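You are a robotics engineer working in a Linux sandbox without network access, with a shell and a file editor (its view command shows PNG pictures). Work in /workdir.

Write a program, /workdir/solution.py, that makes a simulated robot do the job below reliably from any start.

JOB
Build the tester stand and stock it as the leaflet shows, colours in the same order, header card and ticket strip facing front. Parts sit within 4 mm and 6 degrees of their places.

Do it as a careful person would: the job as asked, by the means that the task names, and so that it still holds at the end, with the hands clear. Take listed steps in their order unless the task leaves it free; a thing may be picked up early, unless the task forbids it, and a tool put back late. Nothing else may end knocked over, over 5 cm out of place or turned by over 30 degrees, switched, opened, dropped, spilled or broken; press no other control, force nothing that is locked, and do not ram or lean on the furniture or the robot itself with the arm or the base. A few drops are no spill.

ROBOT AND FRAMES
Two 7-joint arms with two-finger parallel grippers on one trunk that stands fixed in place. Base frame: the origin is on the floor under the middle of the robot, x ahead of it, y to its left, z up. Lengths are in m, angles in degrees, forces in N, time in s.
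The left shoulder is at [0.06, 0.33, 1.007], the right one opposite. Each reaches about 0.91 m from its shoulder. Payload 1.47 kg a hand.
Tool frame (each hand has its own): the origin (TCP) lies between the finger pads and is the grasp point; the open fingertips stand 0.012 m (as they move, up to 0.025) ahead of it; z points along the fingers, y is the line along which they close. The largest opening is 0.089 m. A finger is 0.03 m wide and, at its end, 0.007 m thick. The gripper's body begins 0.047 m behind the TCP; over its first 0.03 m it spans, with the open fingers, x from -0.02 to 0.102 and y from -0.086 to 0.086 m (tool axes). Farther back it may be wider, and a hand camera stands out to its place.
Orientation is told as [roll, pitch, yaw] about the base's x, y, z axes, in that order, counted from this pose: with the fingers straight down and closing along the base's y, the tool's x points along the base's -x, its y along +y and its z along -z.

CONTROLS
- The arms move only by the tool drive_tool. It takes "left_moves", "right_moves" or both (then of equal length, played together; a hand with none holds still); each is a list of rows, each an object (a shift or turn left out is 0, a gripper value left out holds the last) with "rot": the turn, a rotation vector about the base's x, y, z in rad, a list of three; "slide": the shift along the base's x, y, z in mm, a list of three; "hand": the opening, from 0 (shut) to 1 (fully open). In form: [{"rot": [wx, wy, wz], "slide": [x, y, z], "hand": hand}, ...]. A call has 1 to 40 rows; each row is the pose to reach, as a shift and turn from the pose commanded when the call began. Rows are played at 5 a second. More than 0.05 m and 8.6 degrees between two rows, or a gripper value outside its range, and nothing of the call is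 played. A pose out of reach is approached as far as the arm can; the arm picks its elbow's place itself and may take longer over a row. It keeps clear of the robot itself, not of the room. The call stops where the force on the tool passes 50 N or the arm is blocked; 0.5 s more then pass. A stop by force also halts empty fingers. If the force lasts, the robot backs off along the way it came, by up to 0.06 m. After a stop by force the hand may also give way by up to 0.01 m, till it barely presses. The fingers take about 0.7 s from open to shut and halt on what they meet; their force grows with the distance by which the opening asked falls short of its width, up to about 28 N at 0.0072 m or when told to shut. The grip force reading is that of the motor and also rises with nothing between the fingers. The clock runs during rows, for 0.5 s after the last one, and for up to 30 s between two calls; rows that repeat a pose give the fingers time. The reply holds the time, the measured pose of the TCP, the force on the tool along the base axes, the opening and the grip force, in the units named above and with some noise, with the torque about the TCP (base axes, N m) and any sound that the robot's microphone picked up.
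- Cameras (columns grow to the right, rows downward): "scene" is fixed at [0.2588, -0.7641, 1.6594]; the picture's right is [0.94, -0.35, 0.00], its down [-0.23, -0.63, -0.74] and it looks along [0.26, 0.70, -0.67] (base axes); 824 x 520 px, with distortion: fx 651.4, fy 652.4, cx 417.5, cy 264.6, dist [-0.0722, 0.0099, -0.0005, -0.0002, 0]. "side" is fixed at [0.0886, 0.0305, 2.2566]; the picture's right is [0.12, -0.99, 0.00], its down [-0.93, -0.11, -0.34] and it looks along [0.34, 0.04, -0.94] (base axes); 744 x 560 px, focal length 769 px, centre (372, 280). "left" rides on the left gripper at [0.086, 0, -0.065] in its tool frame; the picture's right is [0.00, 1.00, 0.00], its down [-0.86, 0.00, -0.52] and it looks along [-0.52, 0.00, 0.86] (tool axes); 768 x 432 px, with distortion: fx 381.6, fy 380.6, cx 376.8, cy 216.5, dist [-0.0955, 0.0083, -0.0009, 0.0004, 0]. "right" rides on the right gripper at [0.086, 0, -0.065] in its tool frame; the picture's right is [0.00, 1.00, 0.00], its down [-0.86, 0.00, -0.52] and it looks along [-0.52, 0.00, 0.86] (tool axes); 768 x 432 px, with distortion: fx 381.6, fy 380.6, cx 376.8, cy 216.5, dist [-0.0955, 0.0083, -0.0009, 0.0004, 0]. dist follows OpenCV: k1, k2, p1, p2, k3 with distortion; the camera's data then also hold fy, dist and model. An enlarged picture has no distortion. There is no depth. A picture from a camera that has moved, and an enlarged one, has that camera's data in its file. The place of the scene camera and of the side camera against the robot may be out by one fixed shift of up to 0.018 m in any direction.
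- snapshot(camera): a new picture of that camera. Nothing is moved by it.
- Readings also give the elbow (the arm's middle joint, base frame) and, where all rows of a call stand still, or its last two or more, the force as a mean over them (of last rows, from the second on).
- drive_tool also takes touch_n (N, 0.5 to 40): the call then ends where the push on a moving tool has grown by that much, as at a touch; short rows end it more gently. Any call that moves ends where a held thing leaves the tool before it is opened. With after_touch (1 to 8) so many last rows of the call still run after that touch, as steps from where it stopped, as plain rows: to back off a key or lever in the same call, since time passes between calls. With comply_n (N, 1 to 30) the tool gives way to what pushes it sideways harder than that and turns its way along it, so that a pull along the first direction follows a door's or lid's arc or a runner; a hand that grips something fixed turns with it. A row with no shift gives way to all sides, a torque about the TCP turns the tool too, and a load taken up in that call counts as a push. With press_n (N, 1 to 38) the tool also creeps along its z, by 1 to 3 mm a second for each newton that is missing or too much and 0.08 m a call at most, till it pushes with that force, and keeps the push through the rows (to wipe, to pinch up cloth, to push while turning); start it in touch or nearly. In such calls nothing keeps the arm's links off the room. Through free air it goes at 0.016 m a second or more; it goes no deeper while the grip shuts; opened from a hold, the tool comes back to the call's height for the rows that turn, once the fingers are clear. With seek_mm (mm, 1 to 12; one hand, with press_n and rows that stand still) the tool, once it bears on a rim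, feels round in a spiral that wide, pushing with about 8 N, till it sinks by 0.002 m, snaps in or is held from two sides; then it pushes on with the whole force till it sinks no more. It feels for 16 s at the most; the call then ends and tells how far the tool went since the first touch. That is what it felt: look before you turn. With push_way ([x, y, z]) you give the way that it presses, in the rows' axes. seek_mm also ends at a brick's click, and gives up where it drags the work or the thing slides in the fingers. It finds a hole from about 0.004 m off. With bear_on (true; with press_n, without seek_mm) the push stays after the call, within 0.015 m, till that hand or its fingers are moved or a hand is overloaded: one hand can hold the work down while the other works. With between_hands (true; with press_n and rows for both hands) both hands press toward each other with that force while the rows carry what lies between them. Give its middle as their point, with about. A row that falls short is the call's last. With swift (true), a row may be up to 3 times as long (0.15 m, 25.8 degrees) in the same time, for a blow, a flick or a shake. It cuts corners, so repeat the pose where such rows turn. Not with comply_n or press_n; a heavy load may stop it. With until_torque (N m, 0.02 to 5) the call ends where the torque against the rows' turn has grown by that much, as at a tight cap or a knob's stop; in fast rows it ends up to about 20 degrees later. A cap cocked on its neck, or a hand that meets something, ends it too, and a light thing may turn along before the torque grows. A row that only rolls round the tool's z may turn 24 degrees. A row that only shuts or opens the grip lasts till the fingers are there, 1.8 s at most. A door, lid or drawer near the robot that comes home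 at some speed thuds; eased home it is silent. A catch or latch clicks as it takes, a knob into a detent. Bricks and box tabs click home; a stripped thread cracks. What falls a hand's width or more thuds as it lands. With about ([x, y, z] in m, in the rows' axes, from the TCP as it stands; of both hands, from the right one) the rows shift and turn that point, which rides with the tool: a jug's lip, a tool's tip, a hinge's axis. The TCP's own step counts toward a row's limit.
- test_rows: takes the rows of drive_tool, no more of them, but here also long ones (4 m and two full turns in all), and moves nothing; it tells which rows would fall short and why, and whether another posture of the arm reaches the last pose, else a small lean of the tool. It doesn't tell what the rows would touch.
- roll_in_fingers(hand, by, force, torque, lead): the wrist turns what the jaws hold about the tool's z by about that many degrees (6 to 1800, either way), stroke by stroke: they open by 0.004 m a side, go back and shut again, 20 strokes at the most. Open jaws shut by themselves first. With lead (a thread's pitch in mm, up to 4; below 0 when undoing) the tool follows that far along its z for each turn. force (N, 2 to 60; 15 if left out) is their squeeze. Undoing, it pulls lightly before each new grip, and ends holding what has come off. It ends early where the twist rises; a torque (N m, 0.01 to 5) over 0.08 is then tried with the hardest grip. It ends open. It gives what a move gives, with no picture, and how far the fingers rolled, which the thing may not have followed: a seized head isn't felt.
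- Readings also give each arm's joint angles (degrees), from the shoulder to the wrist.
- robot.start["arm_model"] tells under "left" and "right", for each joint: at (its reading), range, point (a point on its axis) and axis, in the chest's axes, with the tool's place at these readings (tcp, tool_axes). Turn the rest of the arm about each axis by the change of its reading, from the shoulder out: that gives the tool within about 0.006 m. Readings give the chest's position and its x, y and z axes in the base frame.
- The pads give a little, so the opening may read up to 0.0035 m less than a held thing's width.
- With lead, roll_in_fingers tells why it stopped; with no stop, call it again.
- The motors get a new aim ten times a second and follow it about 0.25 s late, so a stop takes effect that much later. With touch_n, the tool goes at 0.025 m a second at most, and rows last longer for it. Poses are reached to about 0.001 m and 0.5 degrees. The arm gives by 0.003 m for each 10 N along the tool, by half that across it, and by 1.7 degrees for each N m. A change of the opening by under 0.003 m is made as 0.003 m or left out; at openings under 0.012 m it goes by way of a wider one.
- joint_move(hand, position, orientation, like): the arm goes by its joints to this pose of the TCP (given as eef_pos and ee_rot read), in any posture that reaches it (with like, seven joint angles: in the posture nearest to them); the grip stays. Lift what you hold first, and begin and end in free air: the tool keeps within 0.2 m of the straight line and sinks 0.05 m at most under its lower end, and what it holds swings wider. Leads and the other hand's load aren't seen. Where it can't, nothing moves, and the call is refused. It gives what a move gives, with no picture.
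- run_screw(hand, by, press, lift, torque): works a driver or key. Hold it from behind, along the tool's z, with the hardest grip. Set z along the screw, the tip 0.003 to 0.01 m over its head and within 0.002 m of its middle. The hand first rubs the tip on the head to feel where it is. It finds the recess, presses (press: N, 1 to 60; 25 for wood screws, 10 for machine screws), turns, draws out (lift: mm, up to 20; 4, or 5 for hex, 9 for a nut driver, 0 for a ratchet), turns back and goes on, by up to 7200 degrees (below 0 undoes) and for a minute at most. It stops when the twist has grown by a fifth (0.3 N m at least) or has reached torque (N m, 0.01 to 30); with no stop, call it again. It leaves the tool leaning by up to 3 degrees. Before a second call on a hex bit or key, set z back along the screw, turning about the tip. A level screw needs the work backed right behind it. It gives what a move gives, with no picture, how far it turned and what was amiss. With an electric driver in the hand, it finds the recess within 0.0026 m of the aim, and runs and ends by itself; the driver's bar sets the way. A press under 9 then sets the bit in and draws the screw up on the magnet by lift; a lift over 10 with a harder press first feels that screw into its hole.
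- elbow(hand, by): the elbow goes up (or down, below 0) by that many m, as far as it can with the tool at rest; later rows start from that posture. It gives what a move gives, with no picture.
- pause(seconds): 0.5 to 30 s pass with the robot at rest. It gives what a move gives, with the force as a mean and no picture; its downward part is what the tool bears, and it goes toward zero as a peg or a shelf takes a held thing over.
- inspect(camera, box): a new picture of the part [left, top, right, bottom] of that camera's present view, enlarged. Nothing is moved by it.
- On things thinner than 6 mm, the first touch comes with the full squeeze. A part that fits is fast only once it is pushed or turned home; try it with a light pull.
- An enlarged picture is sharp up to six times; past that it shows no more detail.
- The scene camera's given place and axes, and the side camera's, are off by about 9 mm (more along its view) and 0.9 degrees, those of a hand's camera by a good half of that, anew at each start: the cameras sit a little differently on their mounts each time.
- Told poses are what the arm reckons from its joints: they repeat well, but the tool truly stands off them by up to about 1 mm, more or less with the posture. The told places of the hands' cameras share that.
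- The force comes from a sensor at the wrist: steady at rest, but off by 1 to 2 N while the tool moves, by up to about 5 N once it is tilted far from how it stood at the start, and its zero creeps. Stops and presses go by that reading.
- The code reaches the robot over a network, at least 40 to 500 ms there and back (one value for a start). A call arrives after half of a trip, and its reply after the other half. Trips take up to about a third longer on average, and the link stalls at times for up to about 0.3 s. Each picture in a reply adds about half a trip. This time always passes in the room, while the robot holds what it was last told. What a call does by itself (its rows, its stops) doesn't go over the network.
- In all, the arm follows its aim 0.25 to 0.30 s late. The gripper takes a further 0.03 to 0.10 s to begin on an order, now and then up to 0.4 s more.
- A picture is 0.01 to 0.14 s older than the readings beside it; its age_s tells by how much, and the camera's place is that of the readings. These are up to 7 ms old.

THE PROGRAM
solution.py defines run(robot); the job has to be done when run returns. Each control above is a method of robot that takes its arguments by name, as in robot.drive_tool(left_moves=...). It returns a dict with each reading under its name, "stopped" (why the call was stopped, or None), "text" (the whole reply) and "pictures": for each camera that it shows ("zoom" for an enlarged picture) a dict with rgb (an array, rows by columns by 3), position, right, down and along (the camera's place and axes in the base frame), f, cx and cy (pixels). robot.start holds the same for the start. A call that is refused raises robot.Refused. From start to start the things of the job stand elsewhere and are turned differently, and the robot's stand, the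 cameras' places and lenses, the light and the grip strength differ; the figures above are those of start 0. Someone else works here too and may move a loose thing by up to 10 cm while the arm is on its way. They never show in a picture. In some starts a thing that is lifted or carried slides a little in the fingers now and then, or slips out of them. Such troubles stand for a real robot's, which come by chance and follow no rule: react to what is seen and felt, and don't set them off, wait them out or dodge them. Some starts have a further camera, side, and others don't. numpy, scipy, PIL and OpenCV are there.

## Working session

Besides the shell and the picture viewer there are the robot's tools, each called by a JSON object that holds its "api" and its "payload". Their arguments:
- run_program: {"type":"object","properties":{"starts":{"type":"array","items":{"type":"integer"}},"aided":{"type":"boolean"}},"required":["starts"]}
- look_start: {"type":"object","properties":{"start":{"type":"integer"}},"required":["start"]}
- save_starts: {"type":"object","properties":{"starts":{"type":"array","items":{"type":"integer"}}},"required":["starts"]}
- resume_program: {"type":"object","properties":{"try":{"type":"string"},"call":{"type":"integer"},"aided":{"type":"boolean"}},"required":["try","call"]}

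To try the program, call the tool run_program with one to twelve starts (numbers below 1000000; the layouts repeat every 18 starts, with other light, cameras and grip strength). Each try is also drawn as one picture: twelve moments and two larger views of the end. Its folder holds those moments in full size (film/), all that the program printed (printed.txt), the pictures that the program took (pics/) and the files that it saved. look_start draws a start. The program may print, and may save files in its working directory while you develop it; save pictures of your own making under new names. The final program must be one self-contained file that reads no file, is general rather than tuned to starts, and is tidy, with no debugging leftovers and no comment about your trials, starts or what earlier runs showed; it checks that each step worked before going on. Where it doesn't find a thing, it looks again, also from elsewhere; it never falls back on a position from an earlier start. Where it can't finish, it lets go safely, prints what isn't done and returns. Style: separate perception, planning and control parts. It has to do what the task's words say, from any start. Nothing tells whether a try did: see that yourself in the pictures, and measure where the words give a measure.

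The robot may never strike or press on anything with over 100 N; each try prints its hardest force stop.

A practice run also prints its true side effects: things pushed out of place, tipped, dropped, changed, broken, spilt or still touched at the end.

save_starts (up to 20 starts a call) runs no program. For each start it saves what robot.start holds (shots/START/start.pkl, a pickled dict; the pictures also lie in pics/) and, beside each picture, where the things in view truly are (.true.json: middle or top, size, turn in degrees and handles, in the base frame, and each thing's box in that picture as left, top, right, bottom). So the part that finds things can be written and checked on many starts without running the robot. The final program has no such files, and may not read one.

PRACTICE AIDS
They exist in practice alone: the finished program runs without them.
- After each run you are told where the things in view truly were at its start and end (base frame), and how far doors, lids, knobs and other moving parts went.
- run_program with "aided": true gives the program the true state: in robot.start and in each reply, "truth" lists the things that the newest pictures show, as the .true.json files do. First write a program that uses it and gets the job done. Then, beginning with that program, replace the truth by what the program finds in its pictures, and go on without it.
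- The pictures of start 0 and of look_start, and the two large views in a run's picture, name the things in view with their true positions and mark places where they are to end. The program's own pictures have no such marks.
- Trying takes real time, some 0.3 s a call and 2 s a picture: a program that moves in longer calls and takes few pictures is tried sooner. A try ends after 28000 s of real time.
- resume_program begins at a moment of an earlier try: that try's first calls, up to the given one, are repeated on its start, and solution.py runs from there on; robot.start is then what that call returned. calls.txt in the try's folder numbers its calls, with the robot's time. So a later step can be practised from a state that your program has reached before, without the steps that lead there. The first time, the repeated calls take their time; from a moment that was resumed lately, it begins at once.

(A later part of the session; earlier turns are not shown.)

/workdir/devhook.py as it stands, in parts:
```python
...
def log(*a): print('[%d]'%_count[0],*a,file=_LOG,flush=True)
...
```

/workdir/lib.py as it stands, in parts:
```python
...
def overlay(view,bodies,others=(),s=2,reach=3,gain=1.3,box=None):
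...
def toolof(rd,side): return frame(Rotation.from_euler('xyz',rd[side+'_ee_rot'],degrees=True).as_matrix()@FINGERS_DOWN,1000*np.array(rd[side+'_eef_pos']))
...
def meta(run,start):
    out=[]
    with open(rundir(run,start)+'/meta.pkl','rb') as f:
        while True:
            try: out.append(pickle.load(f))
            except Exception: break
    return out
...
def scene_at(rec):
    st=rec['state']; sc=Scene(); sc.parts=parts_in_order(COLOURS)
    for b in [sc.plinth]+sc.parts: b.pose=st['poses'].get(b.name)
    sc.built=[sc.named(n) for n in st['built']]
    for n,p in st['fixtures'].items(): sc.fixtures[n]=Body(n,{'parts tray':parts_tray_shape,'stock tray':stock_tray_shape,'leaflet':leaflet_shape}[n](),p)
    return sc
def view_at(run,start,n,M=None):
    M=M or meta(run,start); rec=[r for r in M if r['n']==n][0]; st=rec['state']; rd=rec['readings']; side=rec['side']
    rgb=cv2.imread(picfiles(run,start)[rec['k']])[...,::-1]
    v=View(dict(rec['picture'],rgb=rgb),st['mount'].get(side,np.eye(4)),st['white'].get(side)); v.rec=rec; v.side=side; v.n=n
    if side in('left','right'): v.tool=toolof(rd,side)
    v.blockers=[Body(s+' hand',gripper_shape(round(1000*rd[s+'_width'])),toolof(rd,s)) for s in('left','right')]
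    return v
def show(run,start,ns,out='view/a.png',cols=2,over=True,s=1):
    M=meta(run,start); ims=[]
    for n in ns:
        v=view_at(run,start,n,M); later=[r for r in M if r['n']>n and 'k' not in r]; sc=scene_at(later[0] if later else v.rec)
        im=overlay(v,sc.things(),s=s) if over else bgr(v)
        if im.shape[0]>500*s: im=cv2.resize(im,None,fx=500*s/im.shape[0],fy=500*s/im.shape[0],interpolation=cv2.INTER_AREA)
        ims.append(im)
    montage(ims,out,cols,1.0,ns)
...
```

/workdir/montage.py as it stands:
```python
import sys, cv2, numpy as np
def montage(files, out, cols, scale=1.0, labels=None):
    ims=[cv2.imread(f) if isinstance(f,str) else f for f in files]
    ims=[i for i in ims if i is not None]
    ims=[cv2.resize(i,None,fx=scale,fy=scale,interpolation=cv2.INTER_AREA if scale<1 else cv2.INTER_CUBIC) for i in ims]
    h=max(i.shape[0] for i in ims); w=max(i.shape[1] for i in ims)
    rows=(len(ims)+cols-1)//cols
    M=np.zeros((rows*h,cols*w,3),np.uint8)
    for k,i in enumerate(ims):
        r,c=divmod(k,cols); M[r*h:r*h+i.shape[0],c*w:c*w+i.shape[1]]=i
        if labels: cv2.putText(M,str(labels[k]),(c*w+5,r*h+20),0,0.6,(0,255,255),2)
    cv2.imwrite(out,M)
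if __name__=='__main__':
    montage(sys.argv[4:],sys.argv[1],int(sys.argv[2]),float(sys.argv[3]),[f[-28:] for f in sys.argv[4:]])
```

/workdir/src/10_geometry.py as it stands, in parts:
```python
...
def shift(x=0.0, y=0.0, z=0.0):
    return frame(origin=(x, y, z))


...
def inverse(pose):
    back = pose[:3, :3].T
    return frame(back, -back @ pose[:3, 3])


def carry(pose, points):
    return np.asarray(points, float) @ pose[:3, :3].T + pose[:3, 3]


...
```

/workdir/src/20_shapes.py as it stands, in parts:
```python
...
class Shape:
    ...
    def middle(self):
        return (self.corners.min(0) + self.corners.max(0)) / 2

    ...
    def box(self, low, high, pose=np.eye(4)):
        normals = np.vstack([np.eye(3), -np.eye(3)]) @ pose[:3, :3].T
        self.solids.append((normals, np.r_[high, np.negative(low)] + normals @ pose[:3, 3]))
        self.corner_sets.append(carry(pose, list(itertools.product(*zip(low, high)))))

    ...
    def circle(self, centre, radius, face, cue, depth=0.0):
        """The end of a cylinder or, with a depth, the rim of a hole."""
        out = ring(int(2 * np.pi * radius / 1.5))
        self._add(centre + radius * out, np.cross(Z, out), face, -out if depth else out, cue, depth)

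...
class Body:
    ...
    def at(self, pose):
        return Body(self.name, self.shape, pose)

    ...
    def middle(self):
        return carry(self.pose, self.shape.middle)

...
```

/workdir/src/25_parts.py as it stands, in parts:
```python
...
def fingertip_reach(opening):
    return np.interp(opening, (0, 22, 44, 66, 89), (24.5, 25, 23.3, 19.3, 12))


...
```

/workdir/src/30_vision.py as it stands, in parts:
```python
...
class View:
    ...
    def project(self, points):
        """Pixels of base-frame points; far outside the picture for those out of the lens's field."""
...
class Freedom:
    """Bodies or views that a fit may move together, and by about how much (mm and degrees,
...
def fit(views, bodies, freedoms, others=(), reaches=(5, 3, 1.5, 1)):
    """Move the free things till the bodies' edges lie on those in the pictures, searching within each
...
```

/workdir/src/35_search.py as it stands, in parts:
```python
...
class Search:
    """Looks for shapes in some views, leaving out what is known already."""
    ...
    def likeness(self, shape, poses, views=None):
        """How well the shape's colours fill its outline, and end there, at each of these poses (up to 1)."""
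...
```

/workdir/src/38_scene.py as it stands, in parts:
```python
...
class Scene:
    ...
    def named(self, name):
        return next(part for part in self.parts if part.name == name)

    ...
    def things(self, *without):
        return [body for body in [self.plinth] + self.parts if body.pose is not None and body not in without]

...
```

{"api": "run_program", "payload": {"starts": [2,3,5,6,7,8], "aided": true}}

```text
start 2: the program ran to its end; ended at 305 s after 130 calls; force stops 0; side effects: none; picture: runs/018_start2/film.png
truly, at the start (base frame, m): stand plinth middle [0.623, -0.019, 0.749], turned 9.0 degrees; stand side middle [0.773, 0.312, 0.8], turned -89.0 degrees; stand side middle [0.775, 0.18, 0.8], turned -89.0 degrees; riser block middle [0.582, 0.242, 0.76], turned -89.0 degrees; small-hole shelf middle [0.648, 0.244, 0.763], turned -89.0 degrees; large-hole shelf middle [0.72, 0.245, 0.763], turned -89.0 degrees; header card middle [0.811, 0.247, 0.784], turned -89.0 degrees; ticket strip middle [0.626, -0.325, 0.76], turned -90.0 degrees; red tester bottle middle [0.746, -0.373, 0.789], turned -90.0 degrees; red lip balm middle [0.684, -0.277, 0.78], turned -90.0 degrees; yellow tester bottle middle [0.746, -0.229, 0.789], turned -90.0 degrees; yellow lip balm middle [0.65, -0.484, 0.774], turned -78.0 degrees; green tester bottle middle [0.703, -0.477, 0.783], turned -111.0 degrees; green lip balm middle [0.609, -0.424, 0.778], turned -3.0 degrees; blue tester bottle middle [0.746, -0.277, 0.789], turned -90.0 degrees; blue lip balm middle [0.651, -0.392, 0.778], turned -5.0 degrees
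truly, at the end (base frame, m): stand plinth middle [0.43, -0.041, 0.749], turned -89.0 degrees; stand side middle [0.438, -0.143, 0.802], turned 1.0 degrees; stand side middle [0.434, 0.061, 0.802], turned 0.0 degrees; riser block middle [0.452, -0.041, 0.768], turned -89.0 degrees; small-hole shelf middle [0.591, 0.245, 0.763], turned -90.0 degrees; large-hole shelf middle [0.656, 0.245, 0.763], turned -89.0 degrees; header card middle [0.745, 0.246, 0.784], turned -89.0 degrees; ticket strip middle [0.626, -0.325, 0.76], turned -90.0 degrees; red tester bottle middle [0.746, -0.373, 0.789], turned -90.0 degrees; red lip balm middle [0.684, -0.277, 0.78], turned -90.0 degrees; yellow tester bottle middle [0.746, -0.229, 0.789], turned -90.0 degrees; yellow lip balm middle [0.65, -0.484, 0.774], turned -78.0 degrees; green tester bottle middle [0.703, -0.477, 0.783], turned -111.0 degrees; green lip balm middle [0.609, -0.424, 0.778], turned -3.0 degrees; blue tester bottle middle [0.746, -0.277, 0.789], turned -90.0 degrees; blue lip balm middle [0.651, -0.392, 0.778], turned -5.0 degrees

start 3: the program ran to its end; ended at 386 s after 214 calls; force stops 0; side effects: none; picture: runs/018_start3/film.png
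truly, at the start (base frame, m): stand plinth middle [0.569, 0.09, 0.749], turned 175.0 degrees; stand side middle [0.744, 0.414, 0.8], turned -89.0 degrees; stand side middle [0.746, 0.282, 0.8], turned -89.0 degrees; riser block middle [0.439, 0.319, 0.756], turned 74.0 degrees; small-hole shelf middle [0.619, 0.346, 0.763], turned -89.0 degrees; large-hole shelf middle [0.691, 0.347, 0.763], turned -89.0 degrees; header card middle [0.782, 0.348, 0.784], turned -89.0 degrees; ticket strip middle [0.576, -0.225, 0.76], turned -90.0 degrees; red tester bottle middle [0.696, -0.273, 0.789], turned -90.0 degrees; red lip balm middle [0.634, -0.177, 0.78], turned -90.0 degrees; yellow tester bottle middle [0.696, -0.129, 0.789], turned -90.0 degrees; yellow lip balm middle [0.572, -0.319, 0.778], turned 35.0 degrees; green tester bottle middle [0.696, -0.321, 0.789], turned -90.0 degrees; green lip balm middle [0.593, -0.381, 0.774], turned -50.0 degrees; blue tester bottle middle [0.644, -0.373, 0.783], turned 99.0 degrees; blue lip balm middle [0.595, -0.119, 0.778], turned -155.0 degrees
truly, at the end (base frame, m): stand plinth middle [0.4, 0.039, 0.749], turned -90.0 degrees; stand side middle [0.405, -0.063, 0.802], turned -1.0 degrees; stand side middle [0.407, 0.141, 0.802], turned 0.0 degrees; riser block middle [0.422, 0.039, 0.768], turned 89.0 degrees; small-hole shelf middle [0.375, 0.04, 0.787], turned -90.0 degrees; large-hole shelf middle [0.423, 0.039, 0.821], turned -90.0 degrees; header card middle [0.75, 0.348, 0.784], turned -89.0 degrees; ticket strip middle [0.576, -0.225, 0.76], turned -90.0 degrees; red tester bottle middle [0.696, -0.273, 0.789], turned -90.0 degrees; red lip balm middle [0.634, -0.177, 0.78], turned -90.0 degrees; yellow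 tester bottle middle [0.696, -0.129, 0.789], turned -90.0 degrees; yellow lip balm middle [0.572, -0.319, 0.778], turned 35.0 degrees; green tester bottle middle [0.696, -0.321, 0.789], turned -90.0 degrees; green lip balm middle [0.593, -0.381, 0.774], turned -50.0 degrees; blue tester bottle middle [0.422, 0.004, 0.828], turned 152.0 degrees; blue lip balm middle [0.595, -0.119, 0.778], turned -155.0 degrees

start 5: the program ran to its end; ended at 171 s after 73 calls; force stops 0; side effects: none; picture: runs/018_start5/film.png
truly, at the start (base frame, m): stand plinth middle [0.692, 0.007, 0.749], turned -165.0 degrees; stand side middle [0.784, 0.36, 0.8], turned -87.0 degrees; stand side middle [0.792, 0.229, 0.8], turned -87.0 degrees; riser block middle [0.596, 0.283, 0.76], turned -87.0 degrees; small-hole shelf middle [0.662, 0.287, 0.763], turned -87.0 degrees; large-hole shelf middle [0.734, 0.291, 0.763], turned -87.0 degrees; header card middle [0.825, 0.297, 0.784], turned -87.0 degrees; ticket strip middle [0.626, -0.275, 0.76], turned -90.0 degrees; red tester bottle middle [0.746, -0.323, 0.789], turned -90.0 degrees; red lip balm middle [0.655, -0.19, 0.778], turned -70.0 degrees; yellow tester bottle middle [0.746, -0.179, 0.789], turned -90.0 degrees; yellow lip balm middle [0.621, -0.373, 0.778], turned 114.0 degrees; green tester bottle middle [0.655, -0.436, 0.783], turned 83.0 degrees; green lip balm middle [0.606, -0.164, 0.778], turned -21.0 degrees; blue tester bottle middle [0.746, -0.227, 0.789], turned -90.0 degrees; blue lip balm middle [0.708, -0.433, 0.774], turned -97.0 degrees
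truly, at the end (base frame, m): stand plinth middle [0.43, 0.01, 0.749], turned -90.0 degrees; stand side middle [0.704, 0.36, 0.8], turned -87.0 degrees; stand side middle [0.711, 0.228, 0.8], turned -87.0 degrees; riser block middle [0.452, 0.01, 0.768], turned -90.0 degrees; small-hole shelf middle [0.589, 0.287, 0.763], turned -87.0 degrees; large-hole shelf middle [0.66, 0.291, 0.763], turned -87.0 degrees; header card middle [0.749, 0.296, 0.784], turned -87.0 degrees; ticket strip middle [0.626, -0.275, 0.76], turned -90.0 degrees; red tester bottle middle [0.746, -0.323, 0.789], turned -90.0 degrees; red lip balm middle [0.655, -0.19, 0.778], turned -70.0 degrees; yellow tester bottle middle [0.746, -0.179, 0.789], turned -90.0 degrees; yellow lip balm middle [0.621, -0.373, 0.778], turned 114.0 degrees; green tester bottle middle [0.655, -0.436, 0.783], turned 83.0 degrees; green lip balm middle [0.606, -0.164, 0.778], turned -21.0 degrees; blue tester bottle middle [0.746, -0.227, 0.789], turned -90.0 degrees; blue lip balm middle [0.708, -0.433, 0.774], turned -97.0 degrees

start 6: the program ran to its end; ended at 886 s after 434 calls; force stops 0; side effects: none; picture: runs/018_start6/film.png
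truly, at the start (base frame, m): stand plinth middle [0.571, 0.157, 0.749], turned -147.0 degrees; stand side middle [0.732, 0.518, 0.8], turned -90.0 degrees; stand side middle [0.732, 0.386, 0.8], turned -90.0 degrees; riser block middle [0.54, 0.452, 0.76], turned -90.0 degrees; small-hole shelf middle [0.606, 0.452, 0.763], turned -90.0 degrees; large-hole shelf middle [0.678, 0.452, 0.763], turned -90.0 degrees; header card middle [0.769, 0.452, 0.784], turned -90.0 degrees; ticket strip middle [0.576, -0.125, 0.76], turned -90.0 degrees; red tester bottle middle [0.696, -0.173, 0.789], turned -90.0 degrees; red lip balm middle [0.561, -0.238, 0.778], turned 7.0 degrees; yellow tester bottle middle [0.696, -0.029, 0.789], turned -90.0 degrees; yellow lip balm middle [0.634, -0.221, 0.78], turned -90.0 degrees; green tester bottle middle [0.696, -0.125, 0.789], turned -141.0 degrees; green lip balm middle [0.634, -0.029, 0.78], turned -90.0 degrees; blue tester bottle middle [0.696, -0.077, 0.789], turned -90.0 degrees; blue lip balm middle [0.66, -0.284, 0.774], turned 162.0 degrees
truly, at the end (base frame, m): stand plinth middle [0.4, 0.09, 0.749], turned -91.0 degrees; stand side middle [0.408, 0.192, 0.802], turned -1.0 degrees; stand side middle [0.406, -0.013, 0.802], turned -1.0 degrees; riser block middle [0.423, 0.089, 0.768], turned -91.0 degrees; small-hole shelf middle [0.374, 0.09, 0.787], turned -91.0 degrees; large-hole shelf middle [0.422, 0.09, 0.821], turned -91.0 degrees; header card middle [0.456, 0.088, 0.866], turned -91.0 degrees; ticket strip middle [0.339, 0.091, 0.764], turned -91.0 degrees; red tester bottle middle [0.423, 0.162, 0.828], turned -45.0 degrees; red lip balm middle [0.374, 0.162, 0.792], turned 55.0 degrees; yellow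 tester bottle middle [0.423, 0.126, 0.828], turned -60.0 degrees; yellow lip balm middle [0.373, 0.125, 0.792], turned -35.0 degrees; green tester bottle middle [0.423, 0.09, 0.828], turned -107.0 degrees; green lip balm middle [0.373, 0.09, 0.792], turned -57.0 degrees; blue tester bottle middle [0.422, 0.055, 0.828], turned -70.0 degrees; blue lip balm middle [0.372, 0.054, 0.792], turned -147.0 degrees

start 7: the program ran to its end; ended at 97 s after 36 calls; force stops 0; side effects: none; picture: runs/018_start7/film.png
truly, at the start (base frame, m): stand plinth middle [0.56, 0.068, 0.749], turned -137.0 degrees; stand side middle [0.736, 0.42, 0.8], turned -91.0 degrees; stand side middle [0.733, 0.288, 0.8], turned -91.0 degrees; riser block middle [0.542, 0.358, 0.76], turned -91.0 degrees; small-hole shelf middle [0.608, 0.356, 0.763], turned -91.0 degrees; large-hole shelf middle [0.68, 0.355, 0.763], turned -91.0 degrees; header card middle [0.772, 0.353, 0.784], turned -91.0 degrees; ticket strip middle [0.576, -0.225, 0.76], turned -90.0 degrees; red tester bottle middle [0.688, -0.391, 0.783], turned 53.0 degrees; red lip balm middle [0.566, -0.12, 0.778], turned -46.0 degrees; yellow tester bottle middle [0.696, -0.129, 0.789], turned -90.0 degrees; yellow lip balm middle [0.618, -0.389, 0.774], turned 123.0 degrees; green tester bottle middle [0.696, -0.321, 0.789], turned -90.0 degrees; green lip balm middle [0.698, -0.269, 0.78], turned 98.0 degrees; blue tester bottle middle [0.696, -0.177, 0.789], turned -90.0 degrees; blue lip balm middle [0.605, -0.246, 0.778], turned -140.0 degrees
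truly, at the end (base frame, m): stand plinth middle [0.489, 0.032, 0.749], turned -138.0 degrees; stand side middle [0.736, 0.42, 0.8], turned -91.0 degrees; stand side middle [0.733, 0.288, 0.8], turned -91.0 degrees; riser block middle [0.542, 0.358, 0.76], turned -91.0 degrees; small-hole shelf middle [0.608, 0.356, 0.763], turned -91.0 degrees; large-hole shelf middle [0.68, 0.355, 0.763], turned -91.0 degrees; header card middle [0.772, 0.353, 0.784], turned -91.0 degrees; ticket strip middle [0.576, -0.225, 0.76], turned -90.0 degrees; red tester bottle middle [0.688, -0.391, 0.783], turned 53.0 degrees; red lip balm middle [0.566, -0.12, 0.778], turned -46.0 degrees; yellow tester bottle middle [0.696, -0.129, 0.789], turned -90.0 degrees; yellow lip balm middle [0.618, -0.389, 0.774], turned 123.0 degrees; green tester bottle middle [0.696, -0.321, 0.789], turned -90.0 degrees; green lip balm middle [0.698, -0.269, 0.78], turned 98.0 degrees; blue tester bottle middle [0.696, -0.177, 0.789], turned -90.0 degrees; blue lip balm middle [0.605, -0.246, 0.778], turned -140.0 degrees

start 8: the program ran to its end; ended at 461 s after 220 calls; force stops 0; side effects: none; picture: runs/018_start8/film.png
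truly, at the start (base frame, m): stand plinth middle [0.557, 0.072, 0.749], turned 147.0 degrees; stand side middle [0.732, 0.418, 0.8], turned -90.0 degrees; stand side middle [0.732, 0.286, 0.8], turned -90.0 degrees; riser block middle [0.54, 0.352, 0.76], turned -90.0 degrees; small-hole shelf middle [0.606, 0.352, 0.763], turned -90.0 degrees; large-hole shelf middle [0.678, 0.352, 0.763], turned -90.0 degrees; header card middle [0.769, 0.352, 0.784], turned -90.0 degrees; ticket strip middle [0.575, -0.21, 0.76], turned -92.0 degrees; red tester bottle middle [0.692, -0.263, 0.789], turned -92.0 degrees; red lip balm middle [0.625, -0.383, 0.774], turned 52.0 degrees; yellow tester bottle middle [0.699, -0.119, 0.789], turned -92.0 degrees; yellow lip balm middle [0.563, -0.377, 0.774], turned -1.0 degrees; green tester bottle middle [0.69, -0.311, 0.789], turned -92.0 degrees; green lip balm middle [0.586, -0.125, 0.778], turned 157.0 degrees; blue tester bottle middle [0.697, -0.167, 0.789], turned -92.0 degrees; blue lip balm middle [0.63, -0.261, 0.78], turned -77.0 degrees
truly, at the end (base frame, m): stand plinth middle [0.4, 0.05, 0.749], turned -91.0 degrees; stand side middle [0.404, -0.052, 0.802], turned -1.0 degrees; stand side middle [0.406, 0.152, 0.802], turned -1.0 degrees; riser block middle [0.422, 0.049, 0.768], turned -91.0 degrees; small-hole shelf middle [0.373, 0.05, 0.787], turned -90.0 degrees; large-hole shelf middle [0.421, 0.05, 0.821], turned -90.0 degrees; header card middle [0.75, 0.353, 0.784], turned -90.0 degrees; ticket strip middle [0.575, -0.21, 0.76], turned -92.0 degrees; red tester bottle middle [0.692, -0.263, 0.789], turned -92.0 degrees; red lip balm middle [0.625, -0.383, 0.774], turned 52.0 degrees; yellow tester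 bottle middle [0.699, -0.119, 0.789], turned -92.0 degrees; yellow lip balm middle [0.563, -0.377, 0.774], turned -1.0 degrees; green tester bottle middle [0.69, -0.311, 0.789], turned -92.0 degrees; green lip balm middle [0.586, -0.125, 0.778], turned 157.0 degrees; blue tester bottle middle [0.421, 0.014, 0.828], turned -62.0 degrees; blue lip balm middle [0.63, -0.261, 0.78], turned -77.0 degrees
```

```bash
cd /workdir; cat > tail.sh <<'EOF'
#!/bin/bash
# tail.sh run n : last n lines of each log, without tracebacks
for d in runs/$(printf %03d $1)_start*; do echo "== $d"; grep -v '^  File\|^    \|^ *~\|^ *\^\|Traceback' $d/log.txt | tail -${2:-6} | cut -c1-${3:-190}; done
EOF
chmod +x tail.sh; ./tail.sh 18 7
```

```text
== runs/018_start2
[124]   refit low shelf True [0.2 2.1 -0.1|0.2 -0.0 -0.3] T[0.0 0.8 0.7] t0
[128]   grip left 0.0 -> 42.2 27.4
[129] SEAT low shelf left w42.2 hand [0.2 -0.0 22.1|-0.1 180.0 -0.1]
[130]    >> stopped in row 5 (left hand): the held thing left the tool; the commanded pose is now the measured one
[130] !! TROUBLE the left arm was stopped: stopped in row 5 (left hand): the held thing left the tool; the commanded pose is now the measured one
<run_path>.Trouble: the left arm was stopped: stopped in row 5 (left hand): the held thing left the tool; the commanded pose is now the measured one

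== runs/018_start3
[207]   grip right 28.0 -> 28.4 0.0
[210]   gauge blue bottle off [-0.0 -0.7 0.4|-0.2 -0.6 -0.0] share 0.78/0.96  ds 1.0 T[1.1 0.2 1.2] t0 w28.4
[210] PICK green bottle [ 697.7 -321.   747.7] t 376.7
[214]   refit green bottle False [0.0 0.0 0.0|0.0 0.0 0.0] T[1.3 -0.0 1.7] t0
[214] !! TROUBLE the green bottle is not where it was
<run_path>.Trouble: the green bottle is not where it was

== runs/018_start5
[67]   grip left 0.0 -> 2.7 26.0
[69]   grip left 24.0 -> 24.1 0.2
[70] PICK right side [708.1 361.  744.1] t 164.7
[73]   refit right side False [0.0 0.0 0.0|0.0 0.0 0.0] T[4.0 1.0 0.1] t8
[73] !! TROUBLE the right side is not where it was
<run_path>.Trouble: the right side is not where it was

== runs/018_start6
[419]   gauge header card off [0.3 -0.1 36.1|0.1 0.2 0.2] share 0.83/0.80 dh [0.6 -0.0 0.8|0.0 -0.0 -0.0] ds 0.4 T[0.8 1.5 0.4] t0 w4.0
[421]   lined [0.4 0.2 33.4|-0.1 -0.2 0.1]
[423]   grip left 12.0 -> 12.1 0.1
[426]   gauge header card off [0.0 0.4 0.1|0.3 0.1 0.1] share 0.89/0.82  ds 0.2 T[0.2 1.6 0.4] t0 w12.1
[430]   grip left 0.0 -> 2.8 25.0
[432]   grip left 24.0 -> 23.9 0.0
[434] END t 885.9 cpu 36
== runs/018_start7
[31]   refit plinth True [-0.4 0.9 0.2|-0.2 -0.1 -0.1] T[1.4 -1.0 0.9] t0
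[34]   touch left short by [ 0.57  0.23 11.42] [-0.1, 0.0, 0.8]
[34] calibrated ['[-1.8 -2.9 -8.3|-0.1 -0.2 -0.1]', '[1.4 7.5 -7.4|0.7 -0.2 0.3]'] table 746.64
[36]   grip left 0.0 -> 0.0 17.2
[36] !! TROUBLE the plinth was missed
<run_path>.Trouble: the plinth was missed

== runs/018_start8
[213]   grip right 28.0 -> 28.4 0.0
[216]   gauge blue bottle off [0.3 0.1 0.2|-0.2 -0.6 0.0] share 0.74/0.95  ds 0.3 T[-0.7 -0.4 0.2] t0 w28.4
[216] PICK green bottle [ 687.9 -311.8  746.3] t 449.2
[220]   refit green bottle False [0.0 0.0 0.0|0.0 0.0 0.0] T[-2.2 -0.9 0.3] t0
[220] !! TROUBLE the green bottle is not where it was
<run_path>.Trouble: the green bottle is not where it was
```

View /workdir/runs/018_start6/film.png

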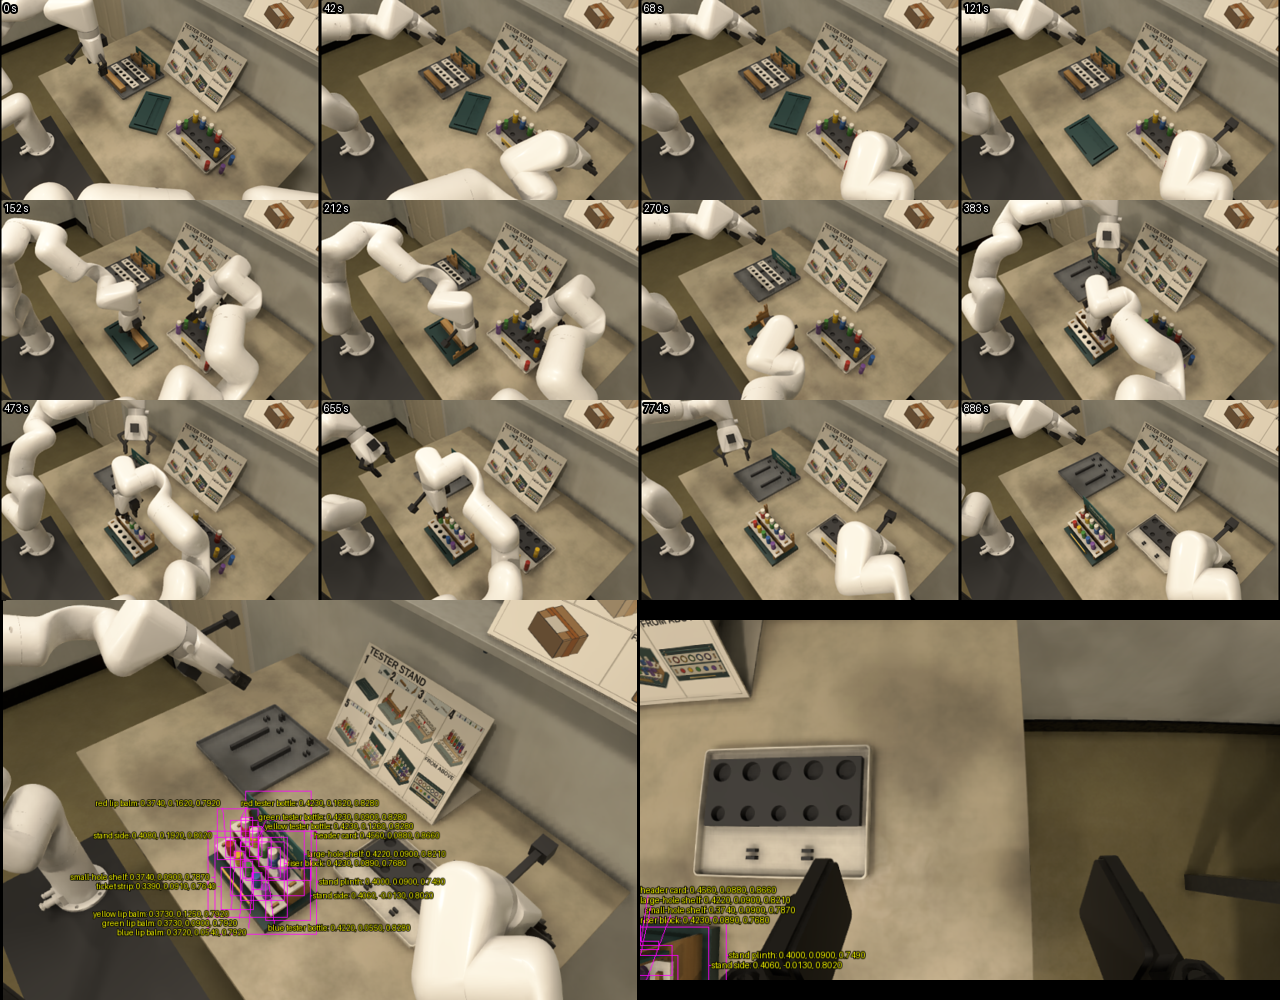

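```bash
cd /workdir && cat > t15.py <<'EOF'
from lib import *
ims=[]
for st,n,name in((3,214,'green bottle'),(8,220,'green bottle'),(5,73,'right side'),(7,31,'plinth')):
    v=view_at(18,st,n); sc=scene_at(v.rec); part=sc.plinth if name=='plinth' else sc.named(name)
    trial=part.at(part.pose); others=sc.things(part)
    fr=Freedom([trial], (4, 4, 0.3), (0.7, 0.7, 3), anchor=shift(*trial.middle()))
    sh=fit([v],[trial],[fr],others,reaches=(6,3,1.5))
    print(st,sh,Search([v],others).likeness(part.shape,np.array([trial.pose,part.pose])), v.white)
    ims.append(overlay(v,[trial],others,s=1))
montage(ims,'view/a.png',2,1.0,[3,8,5,7])
EOF
python3 t15.py; grep -A3 "^# 3[0-6] " runs/018_start7/raw.txt | grep -v "^--" | cut -c1-160 | head -40
```

```text
3 {'green bottle': np.float64(0.3656716417910448)} [0.4  0.39] [199. 187. 159.]
8 {'green bottle': np.float64(0.43609022556390975)} [0.32 0.3 ] [146. 141. 127.]
5 {'right side': np.float64(0.25925925925925924)} [0.33 0.18] [189. 186. 169.]
7 {'plinth': np.float64(0.8470394736842105)} [0.56 0.52] [174. 171. 153.]
# 30 drive_tool {'left_moves': (12, {'slide': [37.67234135989975, -352.70193155192186, -231.7191335650108], 'rot': [-0.2663987923212477, 0.6599738337735493, 0.7
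t: 88.4
left_eef_pos: [0.5973, 0.0277, 0.8474]
left_ee_rot: [0.4, 0.1, -136.9]
# 32 drive_tool {'left_moves': (3, {'slide': [1.028383819453893, -0.5948412756143888, -44.837525329636264], 'rot': [0.0019051642267931199, 0.0032473951919604945
t: 90.0
left_eef_pos: [0.599, 0.0267, 0.8035]
left_ee_rot: [0.2, 0.0, -136.9]
# 33 drive_tool {'left_moves': (6, {'slide': [-0.04635218632927263, 0.008246077056746515, -21.014595899877577], 'rot': [0.00010273018192824099, 3.95313323158039
t: 91.9
left_eef_pos: [0.5988, 0.0269, 0.7826]
left_ee_rot: [0.2, 0.0, -136.9]
# 34 drive_tool {'left_moves': (13, {'slide': [0.0, 0.0, -12.0], 'rot': [0.0, 0.0, 0.0]}), 'touch_n': 3}
t: 93.4
left_eef_pos: [0.5992, 0.027, 0.7818]
left_ee_rot: [0.1, 0.0, -136.9]
# 35 drive_tool {'left_moves': (2, {'slide': [0.0, 0.0, 2.3158616752720036], 'rot': [-7.63815194778089e-14, -1.029581778194679e-13, 1.1503888421128402e-16]})}
t: 95.9
left_eef_pos: [0.599, 0.0259, 0.7842]
left_ee_rot: [0.2, 0.0, -136.9]
# 36 drive_tool {'left_moves': (1, {'slide': [0.0, 0.0, 0.0], 'rot': [0.0, 0.0, 0.0], 'hand': 0.0})}
t: 97.2
left_eef_pos: [0.5991, 0.0259, 0.7841]
left_ee_rot: [0.2, 0.0, -137.2]
```

View /workdir/view/a.png

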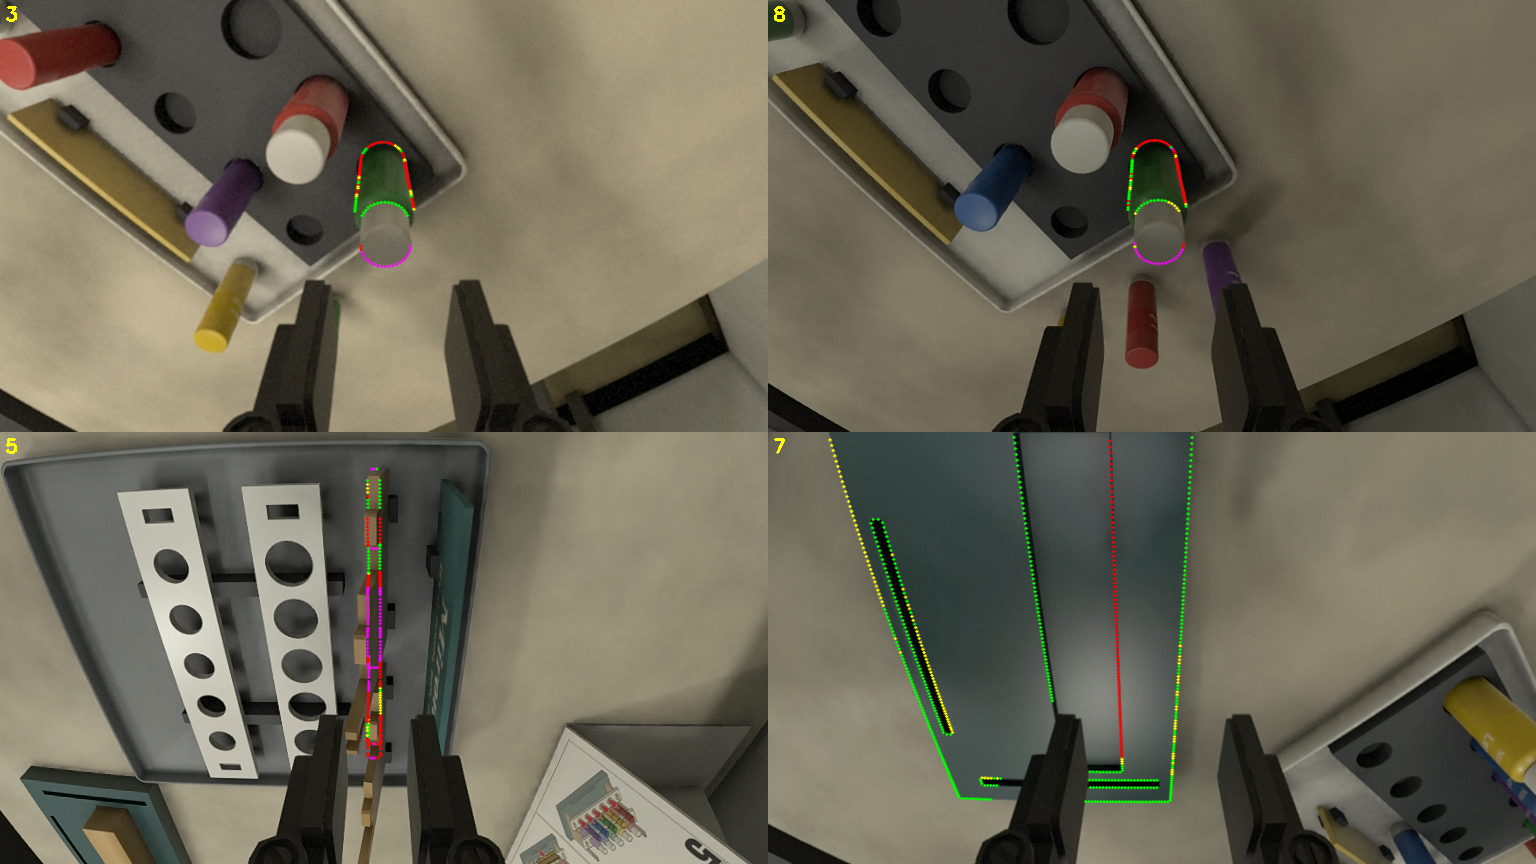

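```bash
cd /workdir && awk '/^# 128 /,0' runs/018_start2/raw.txt | grep -v "^right\|^chest\|elbow\|joint" | cut -c1-220; grep -c . runs/018_start6/log.txt; grep "touch\|!!\|>>" runs/018_start6/log.txt | cut -c1-150 | head -40; awk '/PICK purple balm/,0' runs/018_start6/log.txt | grep -v "refit\|grip" | cut -c1-150 | (head -7; echo ...; tail -16)
```

```text
# 128 drive_tool {'left_moves': (1, {'slide': [0.0, 0.0, 0.0], 'rot': [0.0, 0.0, 0.0], 'hand': 0.0})}
t: 301.1
left_eef_pos: [0.5842, 0.2436, 0.7828]
left_ee_rot: [-0.4, 0.0, -89.1]
left_wrist_force: [-0.3, 0.1, 0.3]
left_mean force: [-0.31, 0.14, 0.34]
left_torque: [-0.01, -0.02, -0.02]
left_width: 0.0422
left_gripper_force: 27.4
# 129 drive_tool {'left_moves': (6, {'slide': [0.0, 0.0, 26.0], 'rot': [0.0, 0.0, 0.0]})}
t: 303.2
left_eef_pos: [0.5839, 0.2437, 0.809]
left_ee_rot: [-0.4, 0.0, -89.1]
left_wrist_force: [-0.2, 0.1, -0.3]
left_torque: [-0.01, -0.03, -0.03]
left_width: 0.0422
left_gripper_force: 27.6
# 130 drive_tool {'left_moves': (14, {'slide': [-180.48962109325402, -284.5612764350983, 89.32523426732223], 'rot': [0.00032275091495011823, -0.0051167477083605434, -0.0017762452583309156]})}
t: 305.0
left_eef_pos: [0.5579, 0.2031, 0.899]
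left_ee_rot: [-0.5, 0.0, -89.1]
left_wrist_force: [-0.2, -0.2, 0.2]
left_torque: [0.03, -0.03, -0.01]
left_width: 0.0
left_gripper_force: 20.4
stopped in row 5 (left hand): the held thing left the tool; the commanded pose is now the measured one
166
[34]   touch left short by [-0.12 -0.14  6.82] [-0.1, 0.6, 0.6]
[249]   touch right short by [-0.37  0.06  0.91] [0.9, -0.5, 1.3]
[275] PICK purple balm [ 598.5 -285.8  740.1] t 562.3
[282] SEAT purple balm right w19.2 hand [0.1 0.0 80.9|127.1 -127.2 0.0]
[285]   gauge purple balm off [1.0 -1.6 132.6|1.0 -0.0 -0.0] share 0.74/0.55 dh [-0.1 0.2 1.1|1.1 -0.1 -0.1] ds 1.5  w19.2
[289]   gauge purple balm off [-0.8 0.1 34.8|-0.5 0.0 -0.0] share 0.77/0.58 dh [-0.0 -0.1 0.1|-0.3 -0.0 -0.0] ds 0.6  w19.2
[290]   lined [0.0 -0.2 32.8|-0.0 -0.3 -0.0]
[295]   gauge purple balm off [0.2 -0.6 -0.2|-0.0 -0.2 0.0] share 0.74/0.59  ds 0.3  w27.9
[295] PICK blue balm [ 659.1 -283.2  740.1] t 599.7
...
```

```bash
cd /workdir && awk '/PICK ticket/,0' runs/018_start6/log.txt | grep -v "refit\|grip" | cut -c1-150; cat > t15.py <<'EOF'
from lib import *
M=meta(18,6)
ns=[r['n'] for r in M if 'k' in r and r['n']>380]
print(ns)
show(18,6,ns[-14:][1:7]+ns[-14:][8:14],cols=3,over=False)
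im=cv2.imread('view/a.png'); cv2.imwrite('view/a.png',cv2.resize(im,None,fx=.75,fy=.75,interpolation=cv2.INTER_AREA))
EOF
python3 t15.py
```

```text
[380] PICK ticket strip [ 575.2 -125.1  743.6] t 766.2
[390] SEAT ticket strip right w4.0 hand [-0.4 -0.2 48.8|0.2 179.9 0.1]
[393]   gauge ticket strip off [-0.5 0.4 144.9|7.0 0.3 0.2] share 0.90/0.96 dh [0.1 -0.1 1.7|0.1 0.1 0.0] ds 0.6 T[-0.8 -1.4 1.1] t7 w4.0
[397]   gauge ticket strip off [-0.4 0.1 14.8|7.0 0.3 -0.4] share 0.90/0.78 dh [-0.6 0.0 -0.4|-0.0 0.2 -0.1] ds 0.1 T[-0.0 -0.4 0.1] t7 w4.0
[398]   lined [0.3 0.5 13.8|7.1 -0.3 0.2]
[403]   gauge ticket strip off [-0.2 -1.8 0.1|1.2 0.1 -0.0] share 0.71/0.93  ds 0.9 T[-2.1 -1.0 -1.6] t8 w12.1
[403] PICK header card [738.4 452.5 744.6] t 813.8
[412] SEAT header card left w4.0 hand [-0.1 -0.2 82.6|0.2 179.9 0.2]
[415]   gauge header card off [1.6 -1.2 63.6|0.0 0.2 0.1] share 0.82/0.80 dh [-0.7 0.4 -0.5|0.2 0.4 -0.2] ds 2.4 T[0.1 2.3 0.9] t0 w4.0
[419]   gauge header card off [0.3 -0.1 36.1|0.1 0.2 0.2] share 0.83/0.80 dh [0.6 -0.0 0.8|0.0 -0.0 -0.0] ds 0.4 T[0.8 1.5 0.4] t0 w4.0
[421]   lined [0.4 0.2 33.4|-0.1 -0.2 0.1]
[426]   gauge header card off [0.0 0.4 0.1|0.3 0.1 0.1] share 0.89/0.82  ds 0.2 T[0.2 1.6 0.4] t0 w12.1
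[434] END t 885.9 cpu 36
[385, 392, 393, 396, 397, 402, 403, 407, 414, 415, 418, 419, 425, 426]
```

View /workdir/view/a.png

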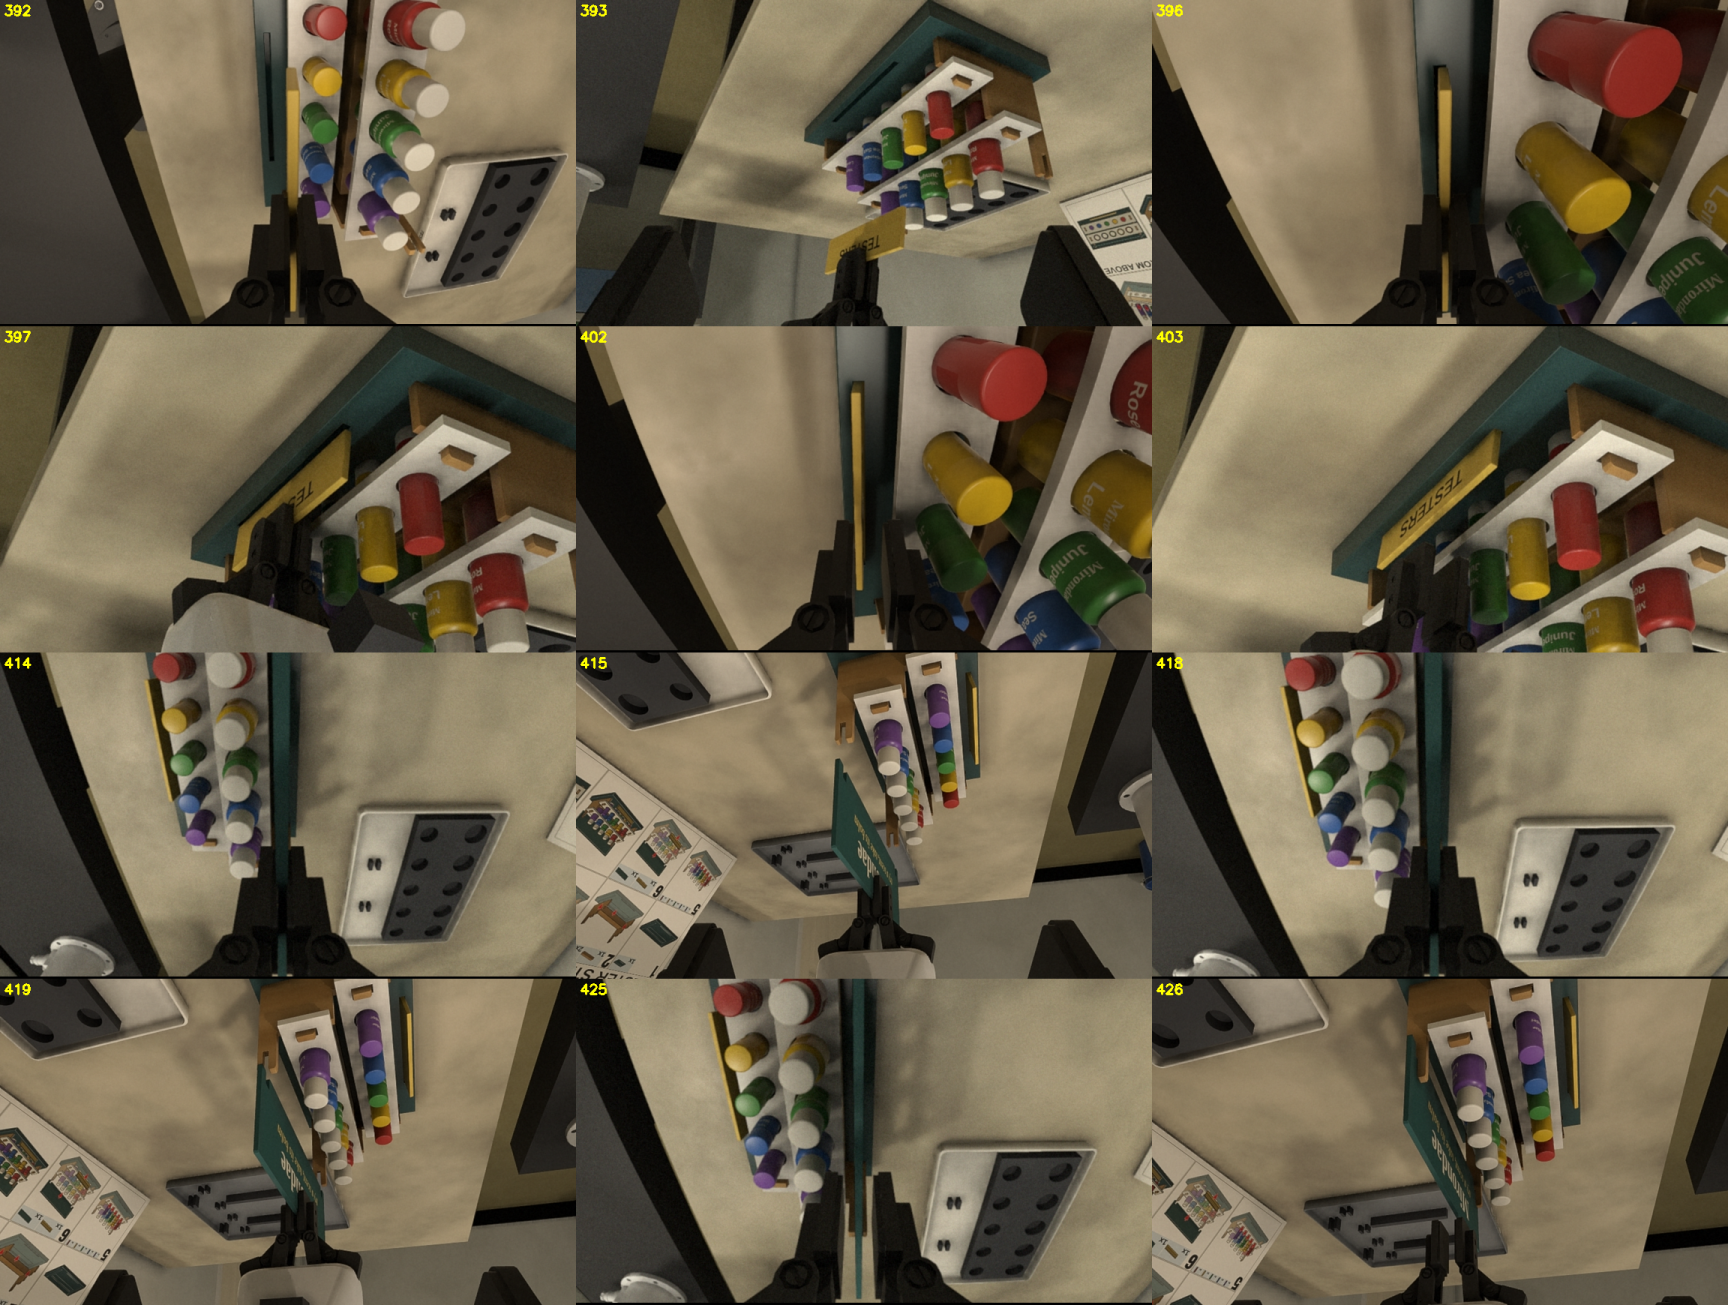

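```bash
cd /workdir && cat > t15.py <<'EOF'
from lib import *
M=meta(18,6); ims=[]
def draw(v,tool,opening,box,s):
    im=(255*(v.rgb[...,::-1]/255)**(1/2.2)).astype(np.uint8); im=cv2.resize(im,None,fx=s,fy=s,interpolation=cv2.INTER_CUBIC)
    tip=fingertip_reach(opening)
    for x,col in((15,(0,255,0)),(8,(0,255,255))):
      for sg in(1,-1):
        for t,z0,z1 in ((7,0,8),(11,8,41),(13,8,41)):
            if (x==15)!=(t==7): continue
            P=carry(tool,[(x*box[4],sg*(opening/2+t),tip-z) for z in np.arange(z0,z1+.1,2)])
            for q in (v.project(P)+.5)*s-.5: cv2.circle(im,(int(q[0]*16),int(q[1]*16)),20,col,-1,cv2.LINE_AA,4)
    return im[box[1]*s:box[3]*s,box[0]*s:box[2]*s]
v=view_at(18,6,426,M); rd=v.rec['readings']; tool=toolof(rd,'left'); print(carry(inverse(tool),v.eye))
ims.append(draw(v,tool,12.1,(320,290,470,430,np.sign(carry(inverse(tool),v.eye)[0])),5))
v=view_at(18,6,425,M); ims.append(draw(v,tool,12.1,(290,240,470,420,1),4))
v=view_at(18,6,403,M); rd=v.rec['readings']; tool=toolof(rd,'right'); print(carry(inverse(tool),v.eye))
ims.append(draw(v,tool,12.1,(300,260,480,430,np.sign(carry(inverse(tool),v.eye)[0])),4))
cv2.imwrite('view/a.png',np.hstack([cv2.copyMakeBorder(i,0,730-i.shape[0],0,4,0) for i in ims]))
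EOF
python3 t15.py; awk '/^# 399 /,/^# 404 /' runs/018_start6/raw.txt | grep "^#\|right_eef\|right_wrist_f\|right_ee_rot" | cut -c1-150
```

```text
[-347.48  -89.43 -143.78]
[ 302.91 -152.06 -189.57]
# 399 drive_tool {'right_moves': (7, {'slide': [-0.007584947926602581, 0.0015262762436947241, -7.840438054707761], 'rot': [0.0007459216988841023, 0.00
right_eef_pos: [0.3347, 0.0907, 0.7995]
right_ee_rot: [7.1, -0.6, -90.6]
right_wrist_force: [1.2, -0.9, 0.6]
# 400 drive_tool {'right_moves': (1, {'slide': [0.0, 0.0, 0.0], 'rot': [0.0, 0.0, 0.0], 'hand': 0.13513513513513514})}
right_eef_pos: [0.3341, 0.091, 0.7998]
right_ee_rot: [7.0, -0.5, -90.6]
right_wrist_force: [-1.3, -0.1, 1.3]
# 401 drive_tool {'right_moves': (5, {'slide': [0.0, 0.0, 27.999999999999886], 'rot': [0.0, 0.0, 0.0]})}
right_eef_pos: [0.3351, 0.0904, 0.8272]
right_ee_rot: [7.1, -0.5, -90.6]
right_wrist_force: [1.3, -0.7, 0.3]
# 404 drive_tool {'right_moves': (27, {'slide': [48.33576740146509, -206.05177699144036, 227.56330777387802], 'rot': [0.45655267692170465, 0.664496625
```

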